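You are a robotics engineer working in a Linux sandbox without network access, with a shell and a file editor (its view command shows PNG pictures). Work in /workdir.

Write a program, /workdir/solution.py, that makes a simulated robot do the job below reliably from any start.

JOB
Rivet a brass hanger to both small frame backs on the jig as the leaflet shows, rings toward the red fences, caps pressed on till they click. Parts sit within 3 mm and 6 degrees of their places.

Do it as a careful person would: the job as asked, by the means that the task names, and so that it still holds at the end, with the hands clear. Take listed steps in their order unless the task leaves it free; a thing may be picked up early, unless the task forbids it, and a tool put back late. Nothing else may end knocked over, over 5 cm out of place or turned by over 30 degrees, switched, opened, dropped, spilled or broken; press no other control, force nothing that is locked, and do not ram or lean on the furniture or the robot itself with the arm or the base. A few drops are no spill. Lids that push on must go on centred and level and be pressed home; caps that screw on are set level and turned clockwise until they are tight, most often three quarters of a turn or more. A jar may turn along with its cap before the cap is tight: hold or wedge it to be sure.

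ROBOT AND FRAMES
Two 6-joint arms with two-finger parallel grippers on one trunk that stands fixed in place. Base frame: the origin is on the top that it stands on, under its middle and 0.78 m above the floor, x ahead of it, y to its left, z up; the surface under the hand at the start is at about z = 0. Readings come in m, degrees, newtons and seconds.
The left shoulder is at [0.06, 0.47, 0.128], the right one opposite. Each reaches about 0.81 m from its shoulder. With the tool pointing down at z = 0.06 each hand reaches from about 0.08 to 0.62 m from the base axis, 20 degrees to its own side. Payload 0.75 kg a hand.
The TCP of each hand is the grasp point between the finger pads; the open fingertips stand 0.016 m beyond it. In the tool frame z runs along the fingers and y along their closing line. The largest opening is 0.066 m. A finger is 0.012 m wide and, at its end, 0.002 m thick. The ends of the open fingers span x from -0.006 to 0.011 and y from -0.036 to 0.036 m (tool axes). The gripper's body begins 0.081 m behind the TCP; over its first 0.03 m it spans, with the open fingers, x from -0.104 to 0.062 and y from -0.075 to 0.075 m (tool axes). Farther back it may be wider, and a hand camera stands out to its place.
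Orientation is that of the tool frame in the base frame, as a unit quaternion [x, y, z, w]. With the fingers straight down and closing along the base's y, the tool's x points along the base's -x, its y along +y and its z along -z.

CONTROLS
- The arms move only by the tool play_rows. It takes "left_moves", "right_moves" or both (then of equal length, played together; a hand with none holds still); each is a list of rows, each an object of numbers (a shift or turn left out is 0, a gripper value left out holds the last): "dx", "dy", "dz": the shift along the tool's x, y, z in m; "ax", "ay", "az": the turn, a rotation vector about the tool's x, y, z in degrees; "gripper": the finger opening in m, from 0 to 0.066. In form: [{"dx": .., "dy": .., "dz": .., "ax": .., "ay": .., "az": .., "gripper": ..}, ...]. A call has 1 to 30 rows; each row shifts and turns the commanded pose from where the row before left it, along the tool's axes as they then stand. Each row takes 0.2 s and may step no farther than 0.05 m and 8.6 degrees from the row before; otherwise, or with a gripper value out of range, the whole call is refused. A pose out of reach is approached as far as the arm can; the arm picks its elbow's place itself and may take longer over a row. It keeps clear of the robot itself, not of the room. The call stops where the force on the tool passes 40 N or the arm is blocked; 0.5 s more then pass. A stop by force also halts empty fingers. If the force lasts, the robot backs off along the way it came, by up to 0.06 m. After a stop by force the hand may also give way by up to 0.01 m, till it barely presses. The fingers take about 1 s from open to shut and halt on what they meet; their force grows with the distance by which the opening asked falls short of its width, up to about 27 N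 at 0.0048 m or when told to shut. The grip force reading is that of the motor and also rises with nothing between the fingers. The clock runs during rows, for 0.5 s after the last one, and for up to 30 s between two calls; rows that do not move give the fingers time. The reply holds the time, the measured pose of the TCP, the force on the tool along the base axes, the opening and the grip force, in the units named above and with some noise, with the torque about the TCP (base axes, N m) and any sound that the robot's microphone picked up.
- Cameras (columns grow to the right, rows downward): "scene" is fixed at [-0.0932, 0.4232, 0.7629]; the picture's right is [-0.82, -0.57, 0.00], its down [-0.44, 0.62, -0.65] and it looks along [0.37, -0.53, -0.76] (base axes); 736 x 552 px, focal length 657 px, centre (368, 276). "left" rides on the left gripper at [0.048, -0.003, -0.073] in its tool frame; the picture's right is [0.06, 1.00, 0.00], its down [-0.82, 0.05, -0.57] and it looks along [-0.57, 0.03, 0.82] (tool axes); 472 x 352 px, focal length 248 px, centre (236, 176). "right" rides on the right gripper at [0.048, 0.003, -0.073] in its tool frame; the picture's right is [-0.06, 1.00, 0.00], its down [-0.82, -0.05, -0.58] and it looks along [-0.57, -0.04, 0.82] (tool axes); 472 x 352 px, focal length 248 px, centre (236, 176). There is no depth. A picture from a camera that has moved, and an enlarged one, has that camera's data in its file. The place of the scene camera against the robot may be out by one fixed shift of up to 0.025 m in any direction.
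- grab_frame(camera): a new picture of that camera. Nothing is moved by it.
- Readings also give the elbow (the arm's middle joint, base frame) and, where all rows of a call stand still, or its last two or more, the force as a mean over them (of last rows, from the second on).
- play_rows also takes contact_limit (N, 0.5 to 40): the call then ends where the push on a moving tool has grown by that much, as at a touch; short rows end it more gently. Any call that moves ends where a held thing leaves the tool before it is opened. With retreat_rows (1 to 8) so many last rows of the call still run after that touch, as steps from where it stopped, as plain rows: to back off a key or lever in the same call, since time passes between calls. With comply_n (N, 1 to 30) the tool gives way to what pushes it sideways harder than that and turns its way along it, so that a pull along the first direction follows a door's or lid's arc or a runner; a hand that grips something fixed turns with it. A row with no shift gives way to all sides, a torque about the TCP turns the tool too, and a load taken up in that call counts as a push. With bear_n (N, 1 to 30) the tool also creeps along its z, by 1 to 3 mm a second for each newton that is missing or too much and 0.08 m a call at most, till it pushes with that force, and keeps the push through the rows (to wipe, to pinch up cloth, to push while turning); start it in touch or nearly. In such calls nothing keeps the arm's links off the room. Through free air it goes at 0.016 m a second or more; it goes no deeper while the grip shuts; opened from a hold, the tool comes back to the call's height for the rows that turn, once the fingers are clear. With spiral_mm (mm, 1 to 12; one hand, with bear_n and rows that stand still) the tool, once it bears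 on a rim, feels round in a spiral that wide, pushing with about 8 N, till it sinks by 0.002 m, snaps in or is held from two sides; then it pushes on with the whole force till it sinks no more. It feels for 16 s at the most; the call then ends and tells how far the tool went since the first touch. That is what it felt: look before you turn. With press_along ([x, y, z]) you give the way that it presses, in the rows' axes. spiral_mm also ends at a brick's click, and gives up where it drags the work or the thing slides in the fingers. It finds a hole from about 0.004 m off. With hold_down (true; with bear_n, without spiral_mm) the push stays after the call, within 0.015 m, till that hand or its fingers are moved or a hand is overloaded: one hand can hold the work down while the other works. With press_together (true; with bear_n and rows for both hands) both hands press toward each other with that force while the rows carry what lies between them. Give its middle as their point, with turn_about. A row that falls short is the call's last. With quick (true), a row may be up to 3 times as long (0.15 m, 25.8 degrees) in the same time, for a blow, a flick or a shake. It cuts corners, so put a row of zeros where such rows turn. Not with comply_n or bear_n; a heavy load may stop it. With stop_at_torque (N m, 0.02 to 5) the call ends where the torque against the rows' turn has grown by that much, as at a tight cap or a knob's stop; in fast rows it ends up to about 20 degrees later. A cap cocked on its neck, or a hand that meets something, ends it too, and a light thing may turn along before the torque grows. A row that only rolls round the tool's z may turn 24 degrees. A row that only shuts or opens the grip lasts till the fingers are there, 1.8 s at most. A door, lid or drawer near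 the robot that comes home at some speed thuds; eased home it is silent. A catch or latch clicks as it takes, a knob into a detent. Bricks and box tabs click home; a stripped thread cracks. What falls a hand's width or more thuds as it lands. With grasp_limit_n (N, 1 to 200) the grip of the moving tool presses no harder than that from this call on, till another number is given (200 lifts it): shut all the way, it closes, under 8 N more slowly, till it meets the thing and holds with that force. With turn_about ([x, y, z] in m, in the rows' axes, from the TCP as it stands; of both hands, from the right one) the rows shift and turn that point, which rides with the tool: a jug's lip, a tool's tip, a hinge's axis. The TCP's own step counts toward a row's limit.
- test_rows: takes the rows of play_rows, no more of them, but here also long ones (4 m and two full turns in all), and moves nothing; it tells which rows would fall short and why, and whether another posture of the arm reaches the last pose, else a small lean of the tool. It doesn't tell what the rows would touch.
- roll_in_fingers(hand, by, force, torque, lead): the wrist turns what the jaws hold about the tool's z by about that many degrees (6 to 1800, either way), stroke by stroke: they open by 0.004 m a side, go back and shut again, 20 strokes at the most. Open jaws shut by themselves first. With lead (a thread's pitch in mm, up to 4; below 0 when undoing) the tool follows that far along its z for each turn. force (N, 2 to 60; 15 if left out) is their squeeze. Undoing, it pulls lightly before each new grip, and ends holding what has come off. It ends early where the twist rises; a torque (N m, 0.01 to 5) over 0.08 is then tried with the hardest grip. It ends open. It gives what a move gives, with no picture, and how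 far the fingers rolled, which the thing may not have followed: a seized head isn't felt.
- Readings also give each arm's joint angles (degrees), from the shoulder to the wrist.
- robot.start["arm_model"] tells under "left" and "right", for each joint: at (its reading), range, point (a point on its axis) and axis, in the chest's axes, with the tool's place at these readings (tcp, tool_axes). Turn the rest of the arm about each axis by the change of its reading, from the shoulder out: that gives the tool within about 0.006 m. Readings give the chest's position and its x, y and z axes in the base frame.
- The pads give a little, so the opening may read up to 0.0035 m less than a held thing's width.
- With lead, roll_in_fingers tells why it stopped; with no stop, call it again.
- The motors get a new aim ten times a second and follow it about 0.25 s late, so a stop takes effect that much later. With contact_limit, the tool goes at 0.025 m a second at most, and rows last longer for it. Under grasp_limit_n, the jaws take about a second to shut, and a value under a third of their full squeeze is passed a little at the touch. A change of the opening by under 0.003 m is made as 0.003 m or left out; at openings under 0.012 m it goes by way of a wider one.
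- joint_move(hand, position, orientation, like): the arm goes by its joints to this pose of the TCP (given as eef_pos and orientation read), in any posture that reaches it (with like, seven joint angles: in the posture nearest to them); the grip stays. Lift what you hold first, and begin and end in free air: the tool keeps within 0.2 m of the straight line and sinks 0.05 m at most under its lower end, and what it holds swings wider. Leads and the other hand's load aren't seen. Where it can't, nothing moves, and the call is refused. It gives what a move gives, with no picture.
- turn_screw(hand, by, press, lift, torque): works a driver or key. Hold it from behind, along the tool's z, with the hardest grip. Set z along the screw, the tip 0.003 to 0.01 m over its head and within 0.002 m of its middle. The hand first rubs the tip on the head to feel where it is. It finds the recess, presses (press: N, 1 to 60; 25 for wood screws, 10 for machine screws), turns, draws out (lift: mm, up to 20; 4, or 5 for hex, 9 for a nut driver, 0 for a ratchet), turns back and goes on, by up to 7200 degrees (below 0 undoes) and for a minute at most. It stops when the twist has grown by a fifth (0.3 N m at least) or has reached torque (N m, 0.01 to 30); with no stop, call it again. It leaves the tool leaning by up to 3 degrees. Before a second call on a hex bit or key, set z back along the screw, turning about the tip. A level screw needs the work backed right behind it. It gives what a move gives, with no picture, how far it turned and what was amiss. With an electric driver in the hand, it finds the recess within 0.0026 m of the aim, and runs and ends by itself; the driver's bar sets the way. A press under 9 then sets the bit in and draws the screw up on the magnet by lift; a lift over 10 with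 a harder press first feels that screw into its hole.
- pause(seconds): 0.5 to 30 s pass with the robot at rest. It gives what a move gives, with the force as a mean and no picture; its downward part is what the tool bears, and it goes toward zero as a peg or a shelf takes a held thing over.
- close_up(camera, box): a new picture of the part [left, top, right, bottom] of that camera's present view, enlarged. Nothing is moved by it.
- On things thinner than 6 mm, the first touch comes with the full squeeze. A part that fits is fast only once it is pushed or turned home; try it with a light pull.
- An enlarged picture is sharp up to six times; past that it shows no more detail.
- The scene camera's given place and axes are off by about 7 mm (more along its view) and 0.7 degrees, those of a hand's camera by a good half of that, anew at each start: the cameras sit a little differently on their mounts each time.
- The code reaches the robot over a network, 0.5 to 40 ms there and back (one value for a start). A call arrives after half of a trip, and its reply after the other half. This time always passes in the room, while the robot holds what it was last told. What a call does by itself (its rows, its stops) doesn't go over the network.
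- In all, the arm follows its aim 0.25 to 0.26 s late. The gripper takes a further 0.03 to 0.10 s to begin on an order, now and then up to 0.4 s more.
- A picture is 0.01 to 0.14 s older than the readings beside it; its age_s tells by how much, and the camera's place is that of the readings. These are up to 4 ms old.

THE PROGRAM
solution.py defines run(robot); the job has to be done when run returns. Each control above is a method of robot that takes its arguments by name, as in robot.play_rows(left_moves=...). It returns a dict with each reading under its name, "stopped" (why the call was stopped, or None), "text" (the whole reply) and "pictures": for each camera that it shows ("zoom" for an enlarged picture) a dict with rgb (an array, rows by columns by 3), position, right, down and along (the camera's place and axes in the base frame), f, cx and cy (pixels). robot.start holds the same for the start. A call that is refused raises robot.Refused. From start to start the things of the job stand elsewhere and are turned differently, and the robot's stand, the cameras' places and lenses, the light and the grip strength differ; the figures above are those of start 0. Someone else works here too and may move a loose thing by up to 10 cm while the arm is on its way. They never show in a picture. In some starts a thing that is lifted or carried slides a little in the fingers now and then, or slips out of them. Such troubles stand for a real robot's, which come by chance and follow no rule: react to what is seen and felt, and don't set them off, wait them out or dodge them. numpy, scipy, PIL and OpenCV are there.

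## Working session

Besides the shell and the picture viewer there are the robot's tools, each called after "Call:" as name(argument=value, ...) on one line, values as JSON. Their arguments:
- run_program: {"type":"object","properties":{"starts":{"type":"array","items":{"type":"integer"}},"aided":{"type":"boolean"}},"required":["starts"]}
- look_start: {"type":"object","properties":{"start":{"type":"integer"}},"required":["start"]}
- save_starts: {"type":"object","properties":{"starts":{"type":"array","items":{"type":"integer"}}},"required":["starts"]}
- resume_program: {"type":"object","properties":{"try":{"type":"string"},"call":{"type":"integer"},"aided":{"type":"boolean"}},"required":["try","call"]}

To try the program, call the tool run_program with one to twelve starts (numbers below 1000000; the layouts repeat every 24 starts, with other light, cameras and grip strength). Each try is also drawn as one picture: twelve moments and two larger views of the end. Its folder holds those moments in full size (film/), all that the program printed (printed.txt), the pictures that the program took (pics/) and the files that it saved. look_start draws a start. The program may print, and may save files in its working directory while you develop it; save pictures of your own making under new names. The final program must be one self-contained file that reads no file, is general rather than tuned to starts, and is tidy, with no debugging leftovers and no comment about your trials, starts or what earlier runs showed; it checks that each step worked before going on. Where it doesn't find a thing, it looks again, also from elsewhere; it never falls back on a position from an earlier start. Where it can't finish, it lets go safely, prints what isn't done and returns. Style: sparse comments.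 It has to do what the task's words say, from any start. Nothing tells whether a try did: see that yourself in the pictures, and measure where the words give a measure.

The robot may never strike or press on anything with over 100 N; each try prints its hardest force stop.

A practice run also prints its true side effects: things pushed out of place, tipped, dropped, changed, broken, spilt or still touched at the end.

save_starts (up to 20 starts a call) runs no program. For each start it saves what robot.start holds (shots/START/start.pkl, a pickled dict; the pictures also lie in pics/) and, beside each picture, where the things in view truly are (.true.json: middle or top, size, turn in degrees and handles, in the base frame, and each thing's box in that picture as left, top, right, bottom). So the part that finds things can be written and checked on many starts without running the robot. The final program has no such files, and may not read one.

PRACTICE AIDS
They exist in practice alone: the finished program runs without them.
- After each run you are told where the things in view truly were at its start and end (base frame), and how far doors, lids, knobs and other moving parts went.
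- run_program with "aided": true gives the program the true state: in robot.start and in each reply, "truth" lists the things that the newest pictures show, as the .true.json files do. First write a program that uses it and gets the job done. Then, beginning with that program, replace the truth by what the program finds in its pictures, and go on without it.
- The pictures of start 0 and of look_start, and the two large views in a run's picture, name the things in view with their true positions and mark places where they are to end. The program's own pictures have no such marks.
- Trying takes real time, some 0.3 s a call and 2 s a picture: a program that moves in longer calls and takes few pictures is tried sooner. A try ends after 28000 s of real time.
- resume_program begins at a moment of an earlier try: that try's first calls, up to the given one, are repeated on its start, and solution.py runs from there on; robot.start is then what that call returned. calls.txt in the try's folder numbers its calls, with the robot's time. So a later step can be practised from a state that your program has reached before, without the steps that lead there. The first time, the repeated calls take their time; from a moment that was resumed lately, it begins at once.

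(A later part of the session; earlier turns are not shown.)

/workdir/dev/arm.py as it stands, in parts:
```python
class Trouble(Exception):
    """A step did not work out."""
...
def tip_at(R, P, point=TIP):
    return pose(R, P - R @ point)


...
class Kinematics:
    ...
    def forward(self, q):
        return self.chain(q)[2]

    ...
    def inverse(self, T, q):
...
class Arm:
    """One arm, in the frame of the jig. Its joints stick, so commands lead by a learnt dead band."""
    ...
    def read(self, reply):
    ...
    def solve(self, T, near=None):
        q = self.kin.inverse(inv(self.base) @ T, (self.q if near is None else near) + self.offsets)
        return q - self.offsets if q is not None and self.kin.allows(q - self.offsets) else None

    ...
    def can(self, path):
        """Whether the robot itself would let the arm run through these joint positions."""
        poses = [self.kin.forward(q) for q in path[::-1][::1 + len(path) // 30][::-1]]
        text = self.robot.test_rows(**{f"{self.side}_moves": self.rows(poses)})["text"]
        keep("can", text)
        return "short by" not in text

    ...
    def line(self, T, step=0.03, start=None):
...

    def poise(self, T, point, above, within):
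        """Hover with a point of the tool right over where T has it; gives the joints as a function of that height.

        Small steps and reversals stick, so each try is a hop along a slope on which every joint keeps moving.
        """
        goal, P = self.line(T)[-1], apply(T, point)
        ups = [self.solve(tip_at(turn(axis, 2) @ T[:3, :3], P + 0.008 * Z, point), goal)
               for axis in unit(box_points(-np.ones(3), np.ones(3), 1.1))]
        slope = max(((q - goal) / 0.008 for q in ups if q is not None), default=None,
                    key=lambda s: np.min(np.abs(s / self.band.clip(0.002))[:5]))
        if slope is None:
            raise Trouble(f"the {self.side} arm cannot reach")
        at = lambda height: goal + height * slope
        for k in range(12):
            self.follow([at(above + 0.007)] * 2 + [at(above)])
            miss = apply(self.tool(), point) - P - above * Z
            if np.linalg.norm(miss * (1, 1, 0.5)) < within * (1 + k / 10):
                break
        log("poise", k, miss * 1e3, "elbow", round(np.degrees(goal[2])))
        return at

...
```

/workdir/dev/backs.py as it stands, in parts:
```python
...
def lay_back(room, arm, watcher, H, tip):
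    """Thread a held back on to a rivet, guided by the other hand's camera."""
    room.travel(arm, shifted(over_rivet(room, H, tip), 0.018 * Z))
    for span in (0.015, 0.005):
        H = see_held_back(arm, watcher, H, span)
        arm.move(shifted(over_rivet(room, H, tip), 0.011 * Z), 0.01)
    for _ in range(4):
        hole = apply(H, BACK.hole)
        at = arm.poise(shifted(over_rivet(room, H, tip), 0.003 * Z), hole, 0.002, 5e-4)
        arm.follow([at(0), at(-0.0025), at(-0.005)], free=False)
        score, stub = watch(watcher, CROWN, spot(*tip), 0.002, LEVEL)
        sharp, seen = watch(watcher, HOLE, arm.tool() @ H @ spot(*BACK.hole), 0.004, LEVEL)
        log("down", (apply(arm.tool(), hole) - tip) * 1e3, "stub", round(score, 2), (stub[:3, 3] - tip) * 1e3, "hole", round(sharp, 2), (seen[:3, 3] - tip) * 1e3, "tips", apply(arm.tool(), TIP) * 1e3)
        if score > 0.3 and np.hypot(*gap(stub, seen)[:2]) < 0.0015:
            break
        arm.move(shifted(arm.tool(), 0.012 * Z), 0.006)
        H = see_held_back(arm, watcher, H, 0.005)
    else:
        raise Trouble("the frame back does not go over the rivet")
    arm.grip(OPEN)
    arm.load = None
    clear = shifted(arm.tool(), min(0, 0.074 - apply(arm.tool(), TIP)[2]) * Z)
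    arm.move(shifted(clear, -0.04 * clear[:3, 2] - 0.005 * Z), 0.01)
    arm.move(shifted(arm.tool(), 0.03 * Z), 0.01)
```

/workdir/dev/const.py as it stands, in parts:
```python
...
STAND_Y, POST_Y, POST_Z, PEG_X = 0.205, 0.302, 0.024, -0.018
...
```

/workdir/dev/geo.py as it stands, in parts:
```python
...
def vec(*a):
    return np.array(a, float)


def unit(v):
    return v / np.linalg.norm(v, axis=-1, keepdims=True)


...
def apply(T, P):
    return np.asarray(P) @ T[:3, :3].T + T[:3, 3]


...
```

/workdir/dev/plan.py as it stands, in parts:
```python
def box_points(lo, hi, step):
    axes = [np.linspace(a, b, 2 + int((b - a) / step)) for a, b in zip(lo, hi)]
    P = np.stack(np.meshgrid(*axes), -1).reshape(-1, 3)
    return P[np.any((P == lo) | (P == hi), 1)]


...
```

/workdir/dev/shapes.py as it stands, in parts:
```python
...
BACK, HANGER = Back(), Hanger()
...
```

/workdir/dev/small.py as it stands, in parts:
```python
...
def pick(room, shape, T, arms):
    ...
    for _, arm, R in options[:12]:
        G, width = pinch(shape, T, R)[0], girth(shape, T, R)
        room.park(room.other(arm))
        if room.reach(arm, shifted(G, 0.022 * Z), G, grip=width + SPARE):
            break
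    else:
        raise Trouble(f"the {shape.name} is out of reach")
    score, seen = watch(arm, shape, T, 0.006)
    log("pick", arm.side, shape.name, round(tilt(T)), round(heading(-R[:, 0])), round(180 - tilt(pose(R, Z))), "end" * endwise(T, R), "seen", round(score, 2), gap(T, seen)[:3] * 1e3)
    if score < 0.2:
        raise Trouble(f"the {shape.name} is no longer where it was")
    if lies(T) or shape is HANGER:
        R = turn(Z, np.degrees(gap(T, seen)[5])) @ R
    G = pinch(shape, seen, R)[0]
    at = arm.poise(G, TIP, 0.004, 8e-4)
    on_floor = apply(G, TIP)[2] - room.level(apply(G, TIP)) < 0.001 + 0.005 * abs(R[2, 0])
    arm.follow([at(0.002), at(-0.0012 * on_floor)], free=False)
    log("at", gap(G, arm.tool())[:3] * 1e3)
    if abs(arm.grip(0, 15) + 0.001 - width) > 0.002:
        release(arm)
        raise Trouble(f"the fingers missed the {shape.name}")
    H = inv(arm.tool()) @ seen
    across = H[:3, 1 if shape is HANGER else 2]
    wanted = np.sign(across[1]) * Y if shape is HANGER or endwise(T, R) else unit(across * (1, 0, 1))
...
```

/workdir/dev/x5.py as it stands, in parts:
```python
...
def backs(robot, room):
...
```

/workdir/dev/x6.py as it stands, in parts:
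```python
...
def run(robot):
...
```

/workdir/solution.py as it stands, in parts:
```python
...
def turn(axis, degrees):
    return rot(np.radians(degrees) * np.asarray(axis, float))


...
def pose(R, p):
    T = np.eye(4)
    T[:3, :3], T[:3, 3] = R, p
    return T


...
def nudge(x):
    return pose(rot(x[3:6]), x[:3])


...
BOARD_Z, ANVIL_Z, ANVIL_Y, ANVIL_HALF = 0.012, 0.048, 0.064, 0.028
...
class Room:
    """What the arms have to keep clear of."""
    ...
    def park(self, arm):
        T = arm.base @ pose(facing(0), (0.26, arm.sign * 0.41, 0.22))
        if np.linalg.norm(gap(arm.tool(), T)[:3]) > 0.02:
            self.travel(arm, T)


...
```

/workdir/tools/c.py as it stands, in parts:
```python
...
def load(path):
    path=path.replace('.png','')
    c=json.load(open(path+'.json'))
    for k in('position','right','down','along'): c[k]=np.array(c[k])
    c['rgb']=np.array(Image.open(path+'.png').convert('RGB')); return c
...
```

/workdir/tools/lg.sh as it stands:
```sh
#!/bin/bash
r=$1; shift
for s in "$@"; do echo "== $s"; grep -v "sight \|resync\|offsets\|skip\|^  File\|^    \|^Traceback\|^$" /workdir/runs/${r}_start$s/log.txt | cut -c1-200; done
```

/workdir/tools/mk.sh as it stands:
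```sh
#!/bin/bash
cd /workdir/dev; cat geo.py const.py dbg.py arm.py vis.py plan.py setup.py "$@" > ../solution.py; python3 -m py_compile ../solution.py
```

```bash
cd /workdir; sed -i 's/"end" \* endwise(T, R)/endwise(T, R)/' dev/small.py; sed -i 's/return "short by" not in text/return "every row is in reach" in text/' dev/arm.py
cat > tools/mock.py <<'EOF'
"""Smoke test: perfect arms, vision returns what is expected."""
import sys,os,pickle,json,glob,time
os.makedirs('/tmp/mock',exist_ok=True); os.chdir('/tmp/mock')
exec(compile(open('/workdir/solution.py').read(),'/workdir/solution.py','exec'))
st=int(sys.argv[1]); JX=0.335 if st in(7,9,12,19) else 0.285
class Mock:
    class Refused(Exception): pass
    def __init__(s):
        s.start=pickle.load(open(f'/workdir/shots/{st}/start.pkl','rb')); s.state=dict(s.start); s.k={};s.q={}
        things={}
        for f in glob.glob(f'/workdir/shots/{st}/pics/*.true.json'):
            d=json.load(open(f))
            for o in (d if isinstance(d,list) else d['things']): things[o['name'],tuple(o['centre'])]=o
        s.start['truth']=s.state['truth']=list(things.values())
        for side in ('left','right'):
            a=Arm(s,side); s.k[side]=a.kin; s.q[side]=a.q
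    def play_rows(s,**k):
        for side in s.k:
            rows=k.get(side+'_moves')
            if not rows: continue
            assert len(rows)<=30
            kin=s.k[side]; T=kin.forward(s.q[side])
            for r in rows:
                T=T@nudge(np.r_[[r.get(n,0) for n in('dx','dy','dz')],np.radians([r.get(n,0) for n in('ax','ay','az')])])
                s.q[side]=kin.inverse(T,s.q[side])
                if 'gripper' in r:
                    assert 0<=r['gripper']<=.066
                    s.state[side+'_gripper_width']=r['gripper'] or G[0]-0.001
            j=np.zeros(7); j[kin.used]=np.degrees(s.q[side])
            s.state.update({side+'_joint angles':j,side+'_eef_pos':T[:3,3],side+'_orientation':Rotation.from_matrix(T[:3,:3]).as_quat()})
        return dict(s.state,stopped=None,text='click' if CL[0] else '')
    def test_rows(s,**k): return dict(text='every row is in reach')
    def pause(s,**k): return dict(s.state,stopped=None,text='')
    def grab_frame(s,camera): return s.start
    def close_up(s,camera,box): return dict(pictures=dict(zoom=s.start['pictures'][camera]))
G=[0]; CL=[0]; HEAD={1:0,-1:180}
_g=girth
def girth(*a): G[0]=_g(*a); return G[0]
_t=take_back
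def take_back(*a): G[0]=0.003; return _t(*a)
_p=Arm.press
def press(s,*a): CL[0]=1; r=_p(s,*a); CL[0]=0; return r
Arm.press=press
def recognise(view,shape,guesses,span,spread=None):
    up=[T for T in guesses if T[2,2]>.99]
    return 0.8,(up or guesses)[len(up)//2 if shape is BACK else 0]
_s=see_back
def see_back(room,arm,y): _s(room,arm,y); return pose(turn(Z,HEAD[arm.sign]),(0,y,ANVIL_Z))
_w=swing_back
def swing_back(room,arm,T,goal,angle): _w(room,arm,T,goal,angle); HEAD[arm.sign]+=angle
def prepare(robot):
    room=Room([Arm(robot,'left'),Arm(robot,'right')])
    for a in room.arms: a.base=pose(np.eye(3),(-JX,0.06,0)); a.band*=0.01; a.learn=lambda *a:None
    for a in room.arms: room.park(a)
    return room
keep=keep_view=lambda *a:None
if len(sys.argv)>2: exec(open(sys.argv[2]).read())
t=time.time(); run(Mock()); print('time',time.time()-t)
EOF
tools/mk.sh shapes.py small.py backs.py job.py x6.py; python3 tools/mock.py 7; grep -v "poise\|in hand" /tmp/mock/log.txt | cut -c1-150 | tail -70
```

```text
time 9.773049592971802
[4] ----- fit_rivet 1
[4] known [[-138.   81.   19.]
 [-134.  -39.   19.]]
[7] found 0.8 [-138.   81.   12.] 0
[10] pick left rivet 0 -75 0 False seen 0.8 [0. 0. 0.]
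[12] at [ 0.01 -0.   -0.03]
[19] target 0.8 [0. 0. 0.]
[23] down [-0.01  0.03 -3.  ] [ 0.  -0.7  0. ]
[26] after 0.8 [ 0.  0. -2.] 0.0
[26] ----- fit_rivet -1
[26] known [[-138.   81.   19.]
 [-134.  -39.   19.]]
[31] found 0.8 [-134.  -39.   12.] 0
[34] pick right rivet 0 30 0 False seen 0.8 [0. 0. 0.]
[36] at [-0.01 -0.02 -0.05]
[43] target 0.8 [0. 0. 0.]
[47] down [-0.01  0.   -3.  ] [-0.6 -0.1 -0.1]
[50] after 0.8 [ 0.  0. -2.] 0.0
[50] ----- fit_back 1
[57] back 0.8 [0.8 0.8] [-20.   211.67  48.  ] 88.0
[62] tip 0.8 [40.  64.  60.5]
[67] in [ 0.   -0.01 -0.02] [ 0.  0. -0.] [  86.49   17.76  152.36 -117.12   78.36  -98.88] [-70.  32.  26.]
[73] held 0.8 0.8 [0. 0. 0.] [ 0.01  8.   -0.  ] hole [0. 0. 0.] [39.99 64.01 78.45]
[76] held 0.8 0.8 [0. 0. 0.] [ 0.  8. -0.] hole [0. 0. 0.] [40.   63.99 71.48]
[81] down [-0.35  0.34 -2.34] stub 0.8 [0. 0. 0.] hole 0.8 [-0.35  0.34 -2.34] tips [-70.16  93.92  72.01]
[86] after 0.8 [40.  64.  60.5] 0.8 [ 0. 64. 48.] [0. 0. 0.]
[88] ----- fit_back -1
[96] back 0.8 [0.8 0.8] [ -20.   -198.33   48.  ] 88.0
[100] turned -61 [-0.   -0.01  0.02] [-0.6 -0.1 -0.1]
[106] back 0.8 [0.8 0.8] [ -20.   -198.33   48.  ] 88.0
[110] turned -61 [-0.01 -0.    0.02] [-0.6 -0.1 -0.1]
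[116] back 0.8 [0.8 0.8] [ -20.   -198.33   48.  ] 88.0
[120] turned -61 [-0.   -0.01  0.02] [-0.6 -0.1 -0.1]
[127] back 0.8 [0.8 0.8] [ -20.   -198.33   48.  ] 88.0
[132] tip 0.8 [ 40.  -64.   60.5]
[137] in [ 0.   -0.01  0.01] [0. 0. 0.] [  92.44   18.39  149.88  -84.27   84.04 -101.8 ] [-70.  -0.  26.]
[143] held 0.8 0.8 [0. 0. 0.] [-0.01  7.5  -0.  ] hole [0. 0. 0.] [ 40.01 -64.02  78.46]
[146] held 0.8 0.8 [0. 0. 0.] [-0.   7.5  0. ] hole [0. 0. 0.] [ 40.   -63.99  71.48]
[151] down [-0.24  0.07 -2.17] stub 0.8 [0. 0. 0.] hole 0.8 [-0.24  0.07 -2.17] tips [-69.64 -65.79  69.69]
[156] after 0.8 [ 40.  -64.   60.5] 0.8 [  0. -64.  48.] [0. 0. 0.]
[158] ----- fit_hanger 1
[161] Traceback (most recent call last):
  File "/workdir/solution.py", line 1436, in run
    step(room, finder, side)
    ~~~~^^^^^^^^^^^^^^^^^^^^
  File "/workdir/solution.py", line 1356, in fit_hanger
    look_from(room, arm, vec(0, side * POST_Y, POST_Z), 0.16)
    ~~~~~~~~~^^^^^^^^^^^^^^^^^^^^^^^^^^^^^^^^^^^^^^^^^^^^^^^^
  File "/workdir/solution.py", line 978, in look_from
    raise Trouble(f"the {arm.side} hand finds no place to look from")
Trouble: the left hand finds no place to look from
```

```bash
cd /workdir; python3 - <<'EOF'
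s=open('dev/arm.py').read()
old=s[s.index("        goal, P = self.line(T)[-1]"):s.index("        for k in range(12):")]
new='''        goal, P = self.line(T)[-1], apply(T, point)
        joints = lambda axis, h: self.solve(tip_at(turn(axis, sway * h / 0.008) @ T[:3, :3], P + h * Z, point), goal)
        ends = [(joints(axis, 0.008), joints(axis, -0.008)) for axis in unit(box_points(-np.ones(3), np.ones(3), 1.1))]
        curves = [((a - b) / 0.016, (a + b - 2 * goal) / 2 / 0.008 ** 2) for a, b in ends if a is not None and b is not None]
        if not curves:
            raise Trouble(f"the {self.side} arm cannot reach")
        slope, bend = max(curves, key=lambda c: np.min(np.abs(c[0] / self.band.clip(0.002))[:5]))
        at = lambda height: goal + height * slope + height ** 2 * bend
'''
s=s.replace(old,new).replace("def poise(self, T, point, above, within):","def poise(self, T, point, above, within, sway=2):")
open('dev/arm.py','w').write(s)
s=open('dev/backs.py').read()
s=s.replace("hole, 0.002, 5e-4)","hole, 0.002, 5e-4, 1)")
open('dev/backs.py','w').write(s)
s=open('dev/job.py').read()
s=s.replace("vec(0, side * POST_Y, POST_Z), 0.16","vec(0, side * POST_Y, 0.03), 0.16")
open('dev/job.py','w').write(s)
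EOF
tools/mk.sh shapes.py small.py backs.py job.py x6.py; python3 tools/mock.py 7; grep -v "poise\|in hand" /tmp/mock/log.txt | cut -c1-150 | tail -42
```

```text
time 15.09100890159607
[151] down [-0.01  0.02 -2.01] stub 0.8 [0. 0. 0.] hole 0.8 [-0.01  0.02 -2.01] tips [-69.39 -64.    70.16]
[156] after 0.8 [ 40.  -64.   60.5] 0.8 [  0. -64.  48.] [0. 0. 0.]
[158] ----- fit_hanger 1
[164] hanger 0.8 [-18. 302.  24.] 0.0
[167] pick left hanger 0 0 0 False seen 0.8 [0. 0. 0.]
[169] at [-0.08 -0.05 -1.23]
[176] target 0.8 [0. 0. 0.]
[180] down [-0.02  0.02 -6.17] [ 0.  -0.7  0. ]
[183] after 0.8 [ 0.   0.  -9.5] [0. 0. 0.]
[183] ----- fit_hanger -1
[188] hanger 0.8 [ -18. -302.   24.] 0.0
[191] pick right hanger 0 0 0 False seen 0.8 [0. 0. 0.]
[193] at [-0.02 -0.06 -1.24]
[200] target 0.8 [0. 0. 0.]
[204] down [ 0.01 -0.   -6.23] [-0.6 -0.1 -0.1]
[207] after 0.8 [ 0.   0.  -9.5] [0. 0. 0.]
[207] ----- fit_cap 1
[207] known [[ 149.  147.    5.]
 [  70. -148.   17.]]
[212] found 0.8 [149. 147.   0.] 0
[216] pick left cap 0 180 0 False seen 0.8 [0. 0. 0.]
[218] at [0.   0.   0.04]
[226] target 0.8 [0. 0. 0.]
[230] down [-0.01  0.01 -6.97] [ 0.  -0.7  0. ]
[230] clicks 0
[233] after 0.8 [ 0.  0. -6.] 0.0
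[239] press 8 None [ -2.17   3.23 -14.68] [ 0.  -0.7  0. ] 1
[239] click
[242] after 0.8 [ 0.  0. -8.] 0.0
[242] ----- fit_cap -1
[242] known [[ 149.  147.    5.]
 [  70. -148.   17.]]
[248] found 0.8 [  70. -148.   12.] 0
[251] pick right cap 0 75 0 False seen 0.8 [0. 0. 0.]
[253] at [-0.02 -0.01 -0.05]
[260] target 0.8 [0. 0. 0.]
[264] down [ 0.   -0.   -7.03] [-0.6 -0.1 -0.1]
[264] clicks 0
[267] after 0.8 [ 0.  0. -6.] 0.0
[272] press 8 None [ -2.45  -3.   -11.38] [-0.6 -0.1 -0.1] 1
[272] click
[275] after 0.8 [ 0.  0. -8.] 0.0
```

```bash
cd /workdir; sed -i 's/on_floor = apply(G, TIP)\[2\] - room.level(apply(G, TIP)) </on_floor = abs(apply(G, TIP)[2] - room.level(apply(G, TIP))) </' dev/small.py; tools/mk.sh shapes.py small.py backs.py job.py x6.py
```

```text
(no output)
```

Call:
run_program(starts=[0,7,2], aided=true)

```text
start 0: the program ran to its end; ended at 573 s after 312 calls; force stops 0; side effects: rv back2 is still touched; picture: runs/020_start0/film.png
truly, at the start (base frame, m): press rivet middle [0.117, 0.177, 0.005], turned 89.0 degrees; small frame back middle [0.285, 0.145, 0.05], turned -90.0 degrees; brass hanger middle [0.284, 0.242, 0.027], turned -90.0 degrees; press rivet middle [0.184, -0.428, 0.005], turned 1.0 degrees; small frame back middle [0.285, -0.265, 0.05], turned 90.0 degrees; brass hanger middle [0.283, -0.362, 0.027], turned -90.0 degrees; rivet cap middle [0.355, 0.085, 0.017], turned -70.0 degrees; rivet cap middle [0.384, -0.259, 0.017], turned 86.0 degrees; riveting jig middle [0.285, -0.06, 0.035], turned -90.0 degrees; riveting board middle [0.285, -0.06, 0.024], turned -90.0 degrees; riveting leaflet middle [0.54, -0.16, 0.133], turned -90.0 degrees; mortar crumb middle [0.437, 0.209, -0.004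], turned -90.0 degrees; rubber stamp middle [0.21, 0.34, 0.039], turned -75.0 degrees; tile shard middle [0.391, 0.403, -0.004], turned -90.0 degrees; mortar lump middle [0.445, 0.409, -0.002], turned -90.0 degrees; tile shard middle [0.512, 0.117, -0.004], turned -90.0 degrees
truly, at the end (base frame, m): press rivet middle [0.324, 0.004, 0.053], turned 161.0 degrees; small frame back middle [0.284, 0.004, 0.05], turned -89.0 degrees; press rivet middle [0.326, -0.124, 0.053], turned 176.0 degrees; small frame back middle [0.288, -0.129, 0.072], turned -91.0 degrees; brass hanger middle [0.283, -0.362, 0.027], turned -90.0 degrees; rivet cap middle [0.384, -0.259, 0.017], turned 86.0 degrees; riveting board middle [0.285, -0.06, 0.024], turned -90.0 degrees; riveting jig middle [0.285, -0.06, 0.035], turned -90.0 degrees; riveting leaflet middle [0.54, -0.16, 0.133], turned -90.0 degrees; tile shard middle [0.512, 0.117, -0.004], turned -90.0 degrees; rubber stamp middle [0.21, 0.34, 0.039], turned -75.0 degrees

start 7: the program ran to its end; ended at 416 s after 231 calls; force stops 0; side effects: none; picture: runs/020_start7/film.png
truly, at the start (base frame, m): press rivet middle [0.197, 0.021, 0.019], turned 74.0 degrees; small frame back middle [0.335, 0.145, 0.05], turned -90.0 degrees; brass hanger middle [0.334, 0.242, 0.027], turned -90.0 degrees; press rivet middle [0.201, -0.099, 0.019], turned -51.0 degrees; small frame back middle [0.335, -0.265, 0.05], turned 90.0 degrees; brass hanger middle [0.333, -0.362, 0.027], turned -90.0 degrees; rivet cap middle [0.484, 0.087, 0.005], turned -95.0 degrees; rivet cap middle [0.405, -0.208, 0.017], turned 82.0 degrees; riveting jig middle [0.335, -0.06, 0.035], turned -90.0 degrees; riveting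 board middle [0.335, -0.06, 0.024], turned -90.0 degrees; riveting leaflet middle [0.59, -0.16, 0.133], turned -90.0 degrees; rubber stamp middle [0.26, 0.34, 0.039], turned -75.0 degrees; mortar crumb middle [0.487, 0.209, -0.004], turned -90.0 degrees; tile shard middle [0.562, 0.117, -0.004], turned -90.0 degrees; tile shard middle [0.441, 0.403, -0.004], turned -90.0 degrees; split rivet middle [0.468, -0.485, 0.012], turned -136.0 degrees
truly, at the end (base frame, m): press rivet middle [0.375, 0.005, 0.053], turned 88.0 degrees; small frame back middle [0.334, 0.005, 0.05], turned -89.0 degrees; brass hanger middle [0.334, 0.242, 0.027], turned -90.0 degrees; press rivet middle [0.376, -0.124, 0.053], turned -35.0 degrees; small frame back middle [0.336, -0.265, 0.05], turned -90.0 degrees; brass hanger middle [0.333, -0.362, 0.027], turned -90.0 degrees; rivet cap middle [0.484, 0.087, 0.005], turned -95.0 degrees; rivet cap middle [0.405, -0.208, 0.017], turned 82.0 degrees; riveting jig middle [0.335, -0.06, 0.035], turned -90.0 degrees; riveting board middle [0.335, -0.06, 0.024], turned -90.0 degrees; riveting leaflet middle [0.59, -0.16, 0.133], turned -90.0 degrees; split rivet middle [0.45, -0.492, 0.015], turned 66.0 degrees; tile shard middle [0.562, 0.117, -0.004], turned -90.0 degrees; split rivet middle [0.468, -0.485, 0.012], turned -136.0 degrees; split rivet middle [0.453, -0.5, 0.012], turned -124.0 degrees; split rivet middle [0.472, -0.497, 0.014], turned 159.0 degrees

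start 2: the program ran to its end; ended at 704 s after 419 calls; force stops 2, the hardest at 42 N; side effects: none; picture: runs/020_start2/film.png
truly, at the start (base frame, m): press rivet middle [0.309, 0.083, 0.019], turned 169.0 degrees; small frame back middle [0.285, 0.145, 0.05], turned -90.0 degrees; brass hanger middle [0.284, 0.242, 0.027], turned -90.0 degrees; press rivet middle [0.173, -0.232, 0.019], turned -21.0 degrees; small frame back middle [0.285, -0.265, 0.05], turned 90.0 degrees; brass hanger middle [0.283, -0.362, 0.027], turned -90.0 degrees; rivet cap middle [0.4, 0.096, 0.017], turned 156.0 degrees; riveting jig middle [0.285, -0.06, 0.035], turned -90.0 degrees; mortar crumb middle [0.437, 0.209, -0.004], turned -90.0 degrees; riveting board middle [0.285, -0.06, 0.024], turned -90.0 degrees; rubber stamp middle [0.21, 0.34, 0.039], turned -75.0 degrees; tile shard middle [0.512, 0.117, -0.004], turned -90.0 degrees; riveting leaflet middle [0.54, -0.16, 0.133], turned -90.0 degrees; tile shard middle [0.391, 0.403, -0.004], turned -90.0 degrees; mortar lump middle [0.445, 0.409, -0.002], turned -90.0 degrees; mortar lump middle [0.397, 0.474, 0.004], turned -90.0 degrees
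truly, at the end (base frame, m): small frame back middle [0.285, 0.004, 0.05], turned -90.0 degrees; press rivet middle [0.325, -0.125, 0.053], turned 45.0 degrees; small frame back middle [0.285, -0.124, 0.05], turned -91.0 degrees; brass hanger middle [0.342, -0.124, 0.054], turned -90.0 degrees; rivet cap middle [0.325, -0.125, 0.058], turned -133.0 degrees; rubber stamp middle [0.21, 0.34, 0.039], turned -75.0 degrees; ink pad middle [0.24, 0.49, 0.008], turned -90.0 degrees; tile shard middle [0.391, 0.403, -0.004], turned -90.0 degrees; mortar lump middle [0.397, 0.474, 0.004], turned -90.0 degrees; mortar lump middle [0.445, 0.409, -0.002], turned -90.0 degrees; wooden caddy middle [0.48, -0.523, 0.033], turned -66.0 degrees; picture hanger middle [0.519, -0.46, 0.017], turned -90.0 degrees; picture hanger middle [0.525, -0.48, 0.01], turned -138.0 degrees; mortar lump middle [0.538, 0.439, 0.011], turned -90.0 degrees; tile shard middle [0.523, 0.534, -0.004], turned -90.0 degrees; riveting leaflet middle [0.54, -0.16, 0.133], turned -90.0 degrees
```

```bash
cd /workdir; tools/lg.sh 020 0 7 2 | grep -v "poise [0-2] "
```

```text
== 0
[61] ----- fit_rivet 1
[61] known [[-168.  237.    5.]
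 [-101. -368.    5.]]
[64] found 0.32 [-160.51  237.11    7.22] 110
[68] pick left rivet 110 -178 45 False seen 0.38 [-0.33  0.14  0.  ]
[72] at [ 0.24 -0.2   0.85]
[74] in hand 0.31 width 0.0047 [ 0.65 -0.02  0.64]
[76] in hand 0.29 width 0.0047 [2.17 3.24 2.14]
[82] aright 5 [0.   0.2  0.05] [-0.   -0.42 -0.47]
[85] rest 0.57 0 [ -2.43 206.29  51.21]
[89] pick left rivet 0 -60 0 False seen 0.72 [0.68 1.15 0.  ]
[92] at [ 0.75 -0.38  0.24]
[94] in hand 0.35 width 0.005 [-0.53 -0.04  0.  ]
[96] in hand 0.31 width 0.005 [ 0.46 -0.01  0.  ]
[99] target 0.78 [-0.09 -0.21  0.05]
[100] in hand 0.36 width 0.005 [-0.42 -0.1  -0.  ]
[105] poise 3 [0.04 0.03 0.5 ] elbow 57
[106] down [ 0.14  0.13 -2.57] [-5.82 11.07 -0.62]
[109] after 0.65 [ 0.22 -0.27 -1.92] 0.5
[109] ----- fit_rivet -1
[109] known [[-168.  237.    5.]
 [-101. -368.    5.]]
[115] found 0.45 [-100.63 -361.43    7.24] 110
[120] pick right rivet 110 -2 35 True seen 0.32 [0.07 0.53 0.05]
[122] at [-0.54  0.51  0.49]
[124] in hand 0.24 width 0.0152 [-0.05 -2.15 -0.04]
[126] in hand 0.32 width 0.0152 [ 0.01 -3.32 -0.  ]
[131] aright 90 [-0.   -0.21  0.06] [-0.26  0.5  -0.09]
[134] rest 0.42 110 [  -8.19 -208.21   58.25]
[137] pick right rivet 110 30 45 False seen 0.38 [-0.4   0.57 -0.02]
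[140] at [-0.49 -0.11  1.18]
[142] in hand 0.31 width 0.005 [0.15 1.95 0.16]
[144] in hand 0.37 width 0.005 [ 0.04 -2.    0.09]
[149] aright 5 [-0.03  0.06  0.05] [0.62 0.46 0.08]
[152] rest 0.49 0 [-25.31  65.01  48.29]
[156] pick right rivet 0 75 0 False seen 0.54 [ 1.74 -1.35 -0.05]
[160] at [-0.47  0.31  0.33]
[162] in hand 0.46 width 0.0048 [-0.82  0.14  0.03]
[164] in hand 0.54 width 0.0048 [ 0.06 -0.03 -0.  ]
[167] target 0.82 [-0.05  0.2   0.  ]
[168] in hand 0.6 width 0.0048 [0.01 0.   0.  ]
[172] down [ 0.5  -0.28 -2.27] [-4.1  -6.43  0.58]
[175] after 0.65 [ 0.52 -0.14 -1.99] 0.6
[175] ----- fit_back 1
[182] back 0.8 [0.87 0.02] [ -0.11 204.88  47.96] 0.0
[187] tip 0.7 [39.88 63.58 60.5 ]
[192] in [-0.59 -0.11 -0.84] [ 0.53  0.2  -0.03] [ 101.69   18.08  151.05 -104.83   79.91  -98.11] [-70.  32.  26.]
[198] held 0.77 0.92 [ 2.36 -2.07 -1.35] [ 1.01  8.39 -0.23] hole [-0.03  0.01 -0.01] [40.24 61.57 71.94]
[201] held 0.77 0.9 [-0.05  0.03  0.  ] [ 0.24  8.55 -0.04] hole [ 0.03 -0.03 -0.01] [39.99 63.74 70.66]
[207] down [ 0.09  0.11 -1.69] stub 0.88 [ 0.46 -0.07  0.  ] hole 0.84 [ 0.35  0.12 -1.69] tips [-71.89  96.2   72.77]
[212] after 0.51 [39.89 63.38 60.51] 0.74 [-0.97 62.87 48.91] [ 0.01 -0.09  0.7 ]
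[214] ----- fit_back -1
[222] back 0.79 [0.01 0.86] [   0.16 -205.01   47.92] -179.8
[226] turned 59 [0.42 3.88 5.32] [2.59 5.01 4.43]
[232] back 0.71 [0.01 0.52] [   4.13 -207.2    47.99] -121.4
[237] turned 60 [ 5.58 -0.79  6.6 ] [5.32 4.23 7.53]
[244] back 0.75 [0.01 0.8 ] [  -0.49 -210.85   47.98] -57.1
[249] turned 55 [2.97 2.15 5.66] [-2.89 -2.49 10.33]
[255] back 0.79 [0.79 0.  ] [   0.65 -202.12   47.93] -0.5
[262] tip 0.49 [ 40.26 -63.95  60.5 ]
[274] in [-0.82  0.29  0.84] [ 0.33  0.29 -0.02] [113.63  16.15 160.66 -83.08  81.1   87.21] [-70. -16.  26.]
[280] held 0.65 0.87 [-1.09  1.9  -2.83] [2.41 7.75 0.13] hole [ 1.83  1.75 -0.  ] [ 41.49 -62.89  69.43]
[283] held 0.68 0.86 [-2.74 -0.54  0.77] [0.61 5.95 0.22] hole [ 2.33  1.52 -0.01] [ 40.18 -61.61  75.77]
[290] down [-0.43  1.31 -0.5 ] stub 0.27 [ 2.21 -0.95  0.  ] hole 0.9 [ 1.12 -2.94 -0.5 ] tips [-70.39 -81.3   74.95]
[293] held 0.66 0.8 [-2.98 -0.78  0.12] [ 0.98  6.23 -0.22] hole [ 3.04  1.37 -0.01] [ 39.77 -62.55  72.89]
[297] down [-0.45  1.46  0.3 ] stub 0.24 [ 2.31 -1.72 -0.  ] hole 0.91 [ 0.73 -2.78  0.3 ] tips [-70.52 -81.48  75.34]
[300] held 0.65 0.83 [-3.37 -1.16  0.43] [ 0.87  6.9  -1.45] hole [ 2.94  1.86 -0.01] [ 39.51 -62.62  72.36]
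[306] poise 5 [ 0.23 -0.14  0.1 ] elbow 136
[309] down [-0.04  0.81 -1.61] stub 0.25 [ 2.33 -0.36  0.  ] hole 0.86 [ 1.33 -2.91 -1.61] tips [-69.58 -83.7   71.78]
[312] held 0.65 0.04 [ 5.7  -2.02 -2.  ] [-0.11  6.6  -1.19] hole [-3.5   2.21  0.  ] [ 42.5  -64.16  66.67]
[312] Traceback (most recent call last):
<run_path>.Trouble: the frame back is not seen in the hand
== 7
[68] ----- fit_rivet 1
[68] known [[-138.   81.   19.]
 [-134.  -39.   19.]]
[71] found 0.86 [-137.93   80.89   12.01] 0
[74] pick left rivet 0 -75 0 False seen 0.74 [ 0.04 -0.36  0.02]
[78] poise 3 [-0.44  0.86  0.26] elbow 86
[79] at [0.62 0.16 0.63]
[81] in hand 0.42 width 0.0049 [-0.66 -0.02 -0.  ]
[83] in hand 0.48 width 0.0049 [ 0.02 -0.04 -0.02]
[86] target 0.76 [-0.1  -0.25  0.03]
[87] in hand 0.51 width 0.0049 [-0.01 -0.04 -0.01]
[92] down [ 0.38  0.47 -2.42] [ 10.18 -15.16   0.31]
[95] after 0.64 [ 0.48  0.4  -2.25] 0.6
[95] ----- fit_rivet -1
[95] known [[-138.   81.   19.]
 [-134.  -39.   19.]]
[100] found 0.83 [-133.82  -38.97   12.01] 0
[103] pick right rivet 0 30 0 False seen 0.73 [-0.1   0.06  0.02]
[106] at [ 0.37 -0.35 -0.26]
[108] in hand 0.27 width 0.0049 [ 0.02  0.06 -0.  ]
[110] in hand 0.39 width 0.0049 [ 0.1   0.02 -0.01]
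[113] target 0.68 [-0.01  0.14  0.03]
[114] in hand 0.31 width 0.0049 [0.45 0.07 0.  ]
[118] down [ 0.35 -0.19 -2.02] [-4.25 -5.35  0.76]
[121] after 0.71 [ 0.97  0.36 -1.81] 0.6
[121] ----- fit_back 1
[128] back 0.8 [0.83 0.01] [  0.01 204.89  47.92] -0.1
[133] tip 0.5 [40.07 64.62 60.49]
[138] in [-2.02 -0.83  0.25] [-0.25 -0.1   0.01] [  85.37   18.04  152.62 -115.94   79.6   -97.46] [-70.  32.  26.]
[144] held 0.83 0.92 [ 0.7  -1.94 -2.15] [-1.02  8.09  0.04] hole [ 0.22 -1.14  0.  ] [43.03 64.2  74.95]
[147] held 0.85 0.93 [0.11 1.25 0.  ] [-0.11  7.03  0.1 ] hole [ 0.26 -1.04  0.  ] [40.48 64.68 71.62]
[154] down [-0.4  -0.8  -0.66] stub 0.87 [-0.87 -2.72  0.  ] hole 0.83 [ 0.03 -0.24 -0.65] tips [-72.91  95.81  74.64]
[157] held 0.84 0.94 [-0.32  0.4   0.59] [0.43 6.59 0.83] hole [ 0.21 -1.    0.  ] [39.83 65.   68.89]
[161] down [ 0.25 -0.7   0.24] stub 0.63 [-0.84 -2.   -0.  ] hole 0.83 [ 0.51 -0.04  0.24] tips [-72.    96.54  76.05]
[164] held 0.85 0.92 [-0.03  1.5   0.32] [-0.08  7.42  0.16] hole [ 0.16 -1.16  0.  ] [39.49 62.94 73.3 ]
[170] poise 5 [-0.34 -0.3   0.3 ] elbow 124
[173] down [-0.33 -0.66 -1.68] stub 0.9 [-0.68 -1.54  0.  ] hole 0.88 [-0.12 -0.99 -1.67] tips [-72.81  96.02  73.46]
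[178] after 0.59 [39.46 62.04 60.5 ] 0.8 [-0.64 63.21 48.02] [-1.45  0.38  0.6 ]
[180] ----- fit_back -1
[188] back 0.87 [0.01 0.86] [   0.06 -205.02   47.99] -179.9
[192] turned 59 [0.4  3.41 5.56] [3.68 3.95 1.42]
[198] back 0.74 [0.02 0.53] [  10.86 -213.65   48.01] -129.0
[203] turned 64 [ 4.38 -0.95  6.44] [5.64 3.74 5.77]
[210] back 0.78 [0.01 0.9 ] [  -1.33 -210.94   48.01] -60.5
[215] turned 59 [ 2.65 -0.04  5.95] [-3.33 -2.46  9.85]
[221] back 0.86 [0.79 0.01] [   1.42 -205.34   47.98] 0.3
[226] tip 0.47 [ 40.73 -63.9   60.5 ]
[231] Traceback (most recent call last):
<run_path>.Trouble: the right arm was stopped: out of reach
== 2
[64] ----- fit_rivet 1
[64] known [[  24.  143.   19.]
 [-112. -172.   19.]]
[67] found 0.81 [ 23.86 142.94  12.02] 0
[70] pick left rivet 0 -90 25 False seen 0.83 [ 0.28 -0.13  0.03]
[73] at [ 0.38 -0.06  0.56]
[75] in hand 0.22 width 0.0048 [-0.03 -0.11 -0.01]
[77] in hand 0.22 width 0.0048 [-0.04 -0.11 -0.02]
[80] target 0.76 [-0.08 -0.03  0.  ]
[81] in hand 0.21 width 0.0048 [-0.05 -0.11 -0.03]
[92] poise 9 [-0.17 -0.54 -0.26] elbow 57
[93] down [ 0.51 -0.07 -2.05] [-3.37  8.9   0.57]
[96] after 0.71 [ 0.39  0.51 -2.16] 0.2
[96] ----- fit_rivet -1
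[96] known [[  24.  143.   19.]
 [-112. -172.   19.]]
[102] found 0.84 [-111.77 -171.81   12.01] 0
[105] pick right rivet 0 0 12 False seen 0.67 [ 0.15 -0.08 -0.01]
[108] at [0.21 0.07 0.21]
[110] in hand 0.56 width 0.0048 [-0.62 -0.12  0.1 ]
[112] in hand 0.55 width 0.0048 [ 0.07  0.02 -0.01]
[116] target 0.68 [0.12 0.28 0.05]
[117] in hand 0.59 width 0.0048 [ 0.13  0.01 -0.07]
[122] poise 3 [ 0.4  -0.38  0.69] elbow 102
[123] down [-0.16  0.65 -2.15] [-3.1  -4.25 -0.07]
[126] after 0.64 [-0.53  0.66 -2.21] 0.9
[126] ----- fit_back 1
[133] back 0.87 [0.87 0.01] [  0.5  205.32  47.95] -0.0
[138] tip 0.7 [41.31 65.29 60.5 ]
[143] in [ 0.39  0.6  -0.62] [-0.06  0.27  0.1 ] [ 100.92   17.73  151.59 -102.38   79.96 -100.05] [-70.  32.  26.]
[149] held 0.79 0.91 [ 2.82 -1.39  0.43] [ 0.91  8.53 -0.25] hole [ 0.13  0.03 -0.01] [41.18 65.21 73.54]
[152] held 0.79 0.84 [-0.22 -0.17  0.38] [-0.08  8.45  0.13] hole [ 0.15 -0.07 -0.01] [42.17 65.04 70.92]
[158] poise 4 [ 0.49 -0.    0.52] elbow 123
[161] down [ 0.07 -0.15 -0.1 ] stub 0.87 [1.09 0.14 0.  ] hole 0.77 [ 0.52  0.07 -0.1 ] tips [-70.71  97.45  73.3 ]
[166] after 0.47 [42.03 65.46 60.51] 0.75 [ 0.53 64.55 51.71] [-0.98 -0.41  0.55]
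[168] ----- fit_back -1
[176] back 0.82 [0.01 0.87] [  -0.13 -204.72   47.96] 179.9
[180] turned -61 [0.48 2.89 5.93] [5.63 3.47 5.8 ]
[186] back 0.72 [0.87 0.01] [  -9.5  -209.5    47.98] 119.1
[190] turned -61 [0.22 3.07 6.4 ] [-4.88 -4.1  11.91]
[196] back 0.75 [0.89 0.02] [  -1.42 -204.43   47.97] 54.3
[200] turned -56 [0.04 5.14 6.61] [4.28 4.23 5.72]
[207] back 0.81 [0.02 0.84] [  -2.25 -204.7    47.93] -6.1
[212] tip 0.46 [ 39.39 -63.47  60.5 ]
[217] in [-0.99  0.57  0.87] [0.48 0.07 0.28] [ 103.75   20.81  144.03  -71.77   90.49 -103.3 ] [-70.  -0.  26.]
[223] held 0.77 0.92 [ 2.71  0.35 -1.46] [ 0.72  7.46 -0.21] hole [0.13 1.03 0.  ] [ 42.76 -65.78  73.7 ]
[226] held 0.79 0.92 [ 0.11 -0.73  0.12] [0.16 7.51 0.14] hole [ 0.12  0.95 -0.  ] [ 40.56 -63.3   72.41]
[233] down [-0.78  0.21 -2.02] stub 0.84 [-0.57 -0.09  0.  ] hole 0.71 [-0.38 -0.21 -2.02] tips [-74.11 -62.81  73.68]
[238] after 0.54 [ 40.11 -62.67  60.51] 0.81 [ -0.73 -63.01  49.11] [ 1.08 -0.01 -0.53]
[240] ----- fit_hanger 1
[246] hanger 0.75 [-18.04 302.1   23.98] 0.06335415958319285
[249] pick left hanger 0 0 0 False seen 0.71 [ 0.29  0.01 -0.03]
[253] at [ 0.71  0.44 -0.44]
[255] in hand 0.62 width 0.0173 [ 0.47 -0.21  0.06]
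[257] in hand 0.72 width 0.0173 [-0.01  0.02 -0.03]
[260] target 0.59 [-0.24  0.31  0.01]
[261] in hand 0.63 width 0.0173 [ 0.06  0.04 -0.  ]
[274] poise 11 [0.96 1.41 0.1 ] elbow 56
[275] down [ 0.7   0.16 -5.95] [-4.93  8.64 -0.48]
[278] after 0.63 [ 0.8  -0.25 -8.94] [-0.07  0.94  0.06]
[278] ----- fit_hanger -1
[283] hanger 0.75 [ -18.02 -302.18   24.05] -0.42406482990748195
[286] pick right hanger 0 0 0 False seen 0.74 [0.09 0.03 0.12]
[289] at [ 0.12 -0.73  0.03]
[291] in hand 0.54 width 0.0173 [-0.22 -0.11 -0.03]
[293] in hand 0.67 width 0.0173 [-0.09 -0.01 -0.03]
[296] target 0.53 [-0.82 -0.23  0.  ]
[297] in hand 0.63 width 0.0173 [0.02 0.08 0.02]
[301] down [ 0.57 -0.02 -5.55] [-4.89 -6.06 -0.47]
[304] after 0.67 [ 0.02 -0.19 -9.15] [-0.4   0.41  0.27]
[304] ----- fit_cap 1
[304] known [[ 115.  156.   17.]
 [ 108. -172.   17.]]
[309] found 0.5 [114.8  156.04  12.  ] 0
[312] pick left cap 0 -45 0 False seen 0.53 [ 0.48 -0.25 -0.  ]
[317] poise 4 [ 0.02 -0.69  0.05] elbow 74
[318] at [-0.06  1.18  0.32]
[320] in hand 0.67 width 0.0128 [ 0.17 -0.12  0.  ]
[322] in hand 0.64 width 0.0128 [-0.   -0.01 -0.04]
[325] target 0.66 [-0.05  0.12  0.01]
[326] in hand 0.73 width 0.0128 [ 0.05 -0.01  0.01]
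[339] poise 11 [ 0.68  0.35 -1.2 ] elbow 57
[340] down [ 0.88 -0.58 -6.31] [-4.83  9.32 -0.54]
[340] clicks 0
[343] after 0.7 [ 1.08 -0.57 -6.48] 0.8
[351] poise 5 [ 0.07 -0.49 -0.34] elbow 56
[353] press 8 None [ 0.47 -0.29 -0.11] [ 0.24 -0.52  8.32] 0
[354] press 14 None [ 0.08  0.21 -0.41] [ 0.57 -1.57 13.21] 0
[355] press 20 None [-0.23  0.51 -1.51] [ 0.14  0.02 16.56] 0
[356] press 26 None [-0.32  0.61 -1.51] [ 2.43 -2.66 26.62] 0
[357] press 32 None [-0.37  0.63 -1.63] [ 6.12 -9.68 35.2 ] 0
[358] press 36 stopped in row 3 (left hand): the force on the tool passed its limit at 41 N (the readings are from after the stop); the commanded pose is now the measured one [-1.17  0.44 -0.24] [  6.
[361] after 0.74 [ 0.17  0.36 -7.13] 0.8
[361] ----- fit_cap -1
[361] known [[ 115.  156.   17.]
 [ 108. -172.   17.]]
[366] found 0.51 [ 108.06 -172.33   12.01] 0
[369] pick right cap 0 30 0 False seen 0.61 [0.29 0.1  0.01]
[372] at [ 0.06  0.15 -0.23]
[374] in hand 0.59 width 0.0131 [ 0.19 -0.04 -0.09]
[376] in hand 0.53 width 0.0131 [ 0.08  0.01 -0.07]
[379] target 0.55 [-0.57 -0.21  0.  ]
[380] in hand 0.61 width 0.0131 [-0.01 -0.02 -0.1 ]
[388] poise 6 [-0.34 -0.1  -0.4 ] elbow 89
[389] down [ 1.32 -0.17 -6.54] [-4.73 -6.19 -0.36]
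[396] poise 6 [-0.33 -0.24 -0.11] elbow 89
[397] down [ 0.92  0.06 -5.55] [-4.08 -6.39 -0.81]
[397] clicks 0
[400] after 0.69 [ 0.95 -0.44 -6.2 ] 0.6
[407] poise 4 [-0.13 -0.42  0.64] elbow 90
[409] press 8 None [0.59 0.27 0.27] [-1.03 -1.46  4.6 ] 0
[410] press 14 None [0.77 0.16 0.02] [-0.62 -0.99 11.65] 0
[411] press 20 None [ 0.73  0.25 -0.13] [ 1.49  1.66 18.61] 0
[412] press 26 None [ 0.52  0.35 -0.98] [ 1.39  2.55 27.08] 0
[413] press 32 None [ 0.61  0.33 -0.98] [-0.4   0.01 34.17] 0
[414] press 36 stopped in row 3 (right hand): the force on the tool passed its limit at 42 N (the readings are from after the stop); the commanded pose is now the measured one [ 0.42  0.54 -0.88] [ 0.
[417] after 0.7 [ 1.19 -0.19 -6.99] 0.8
```

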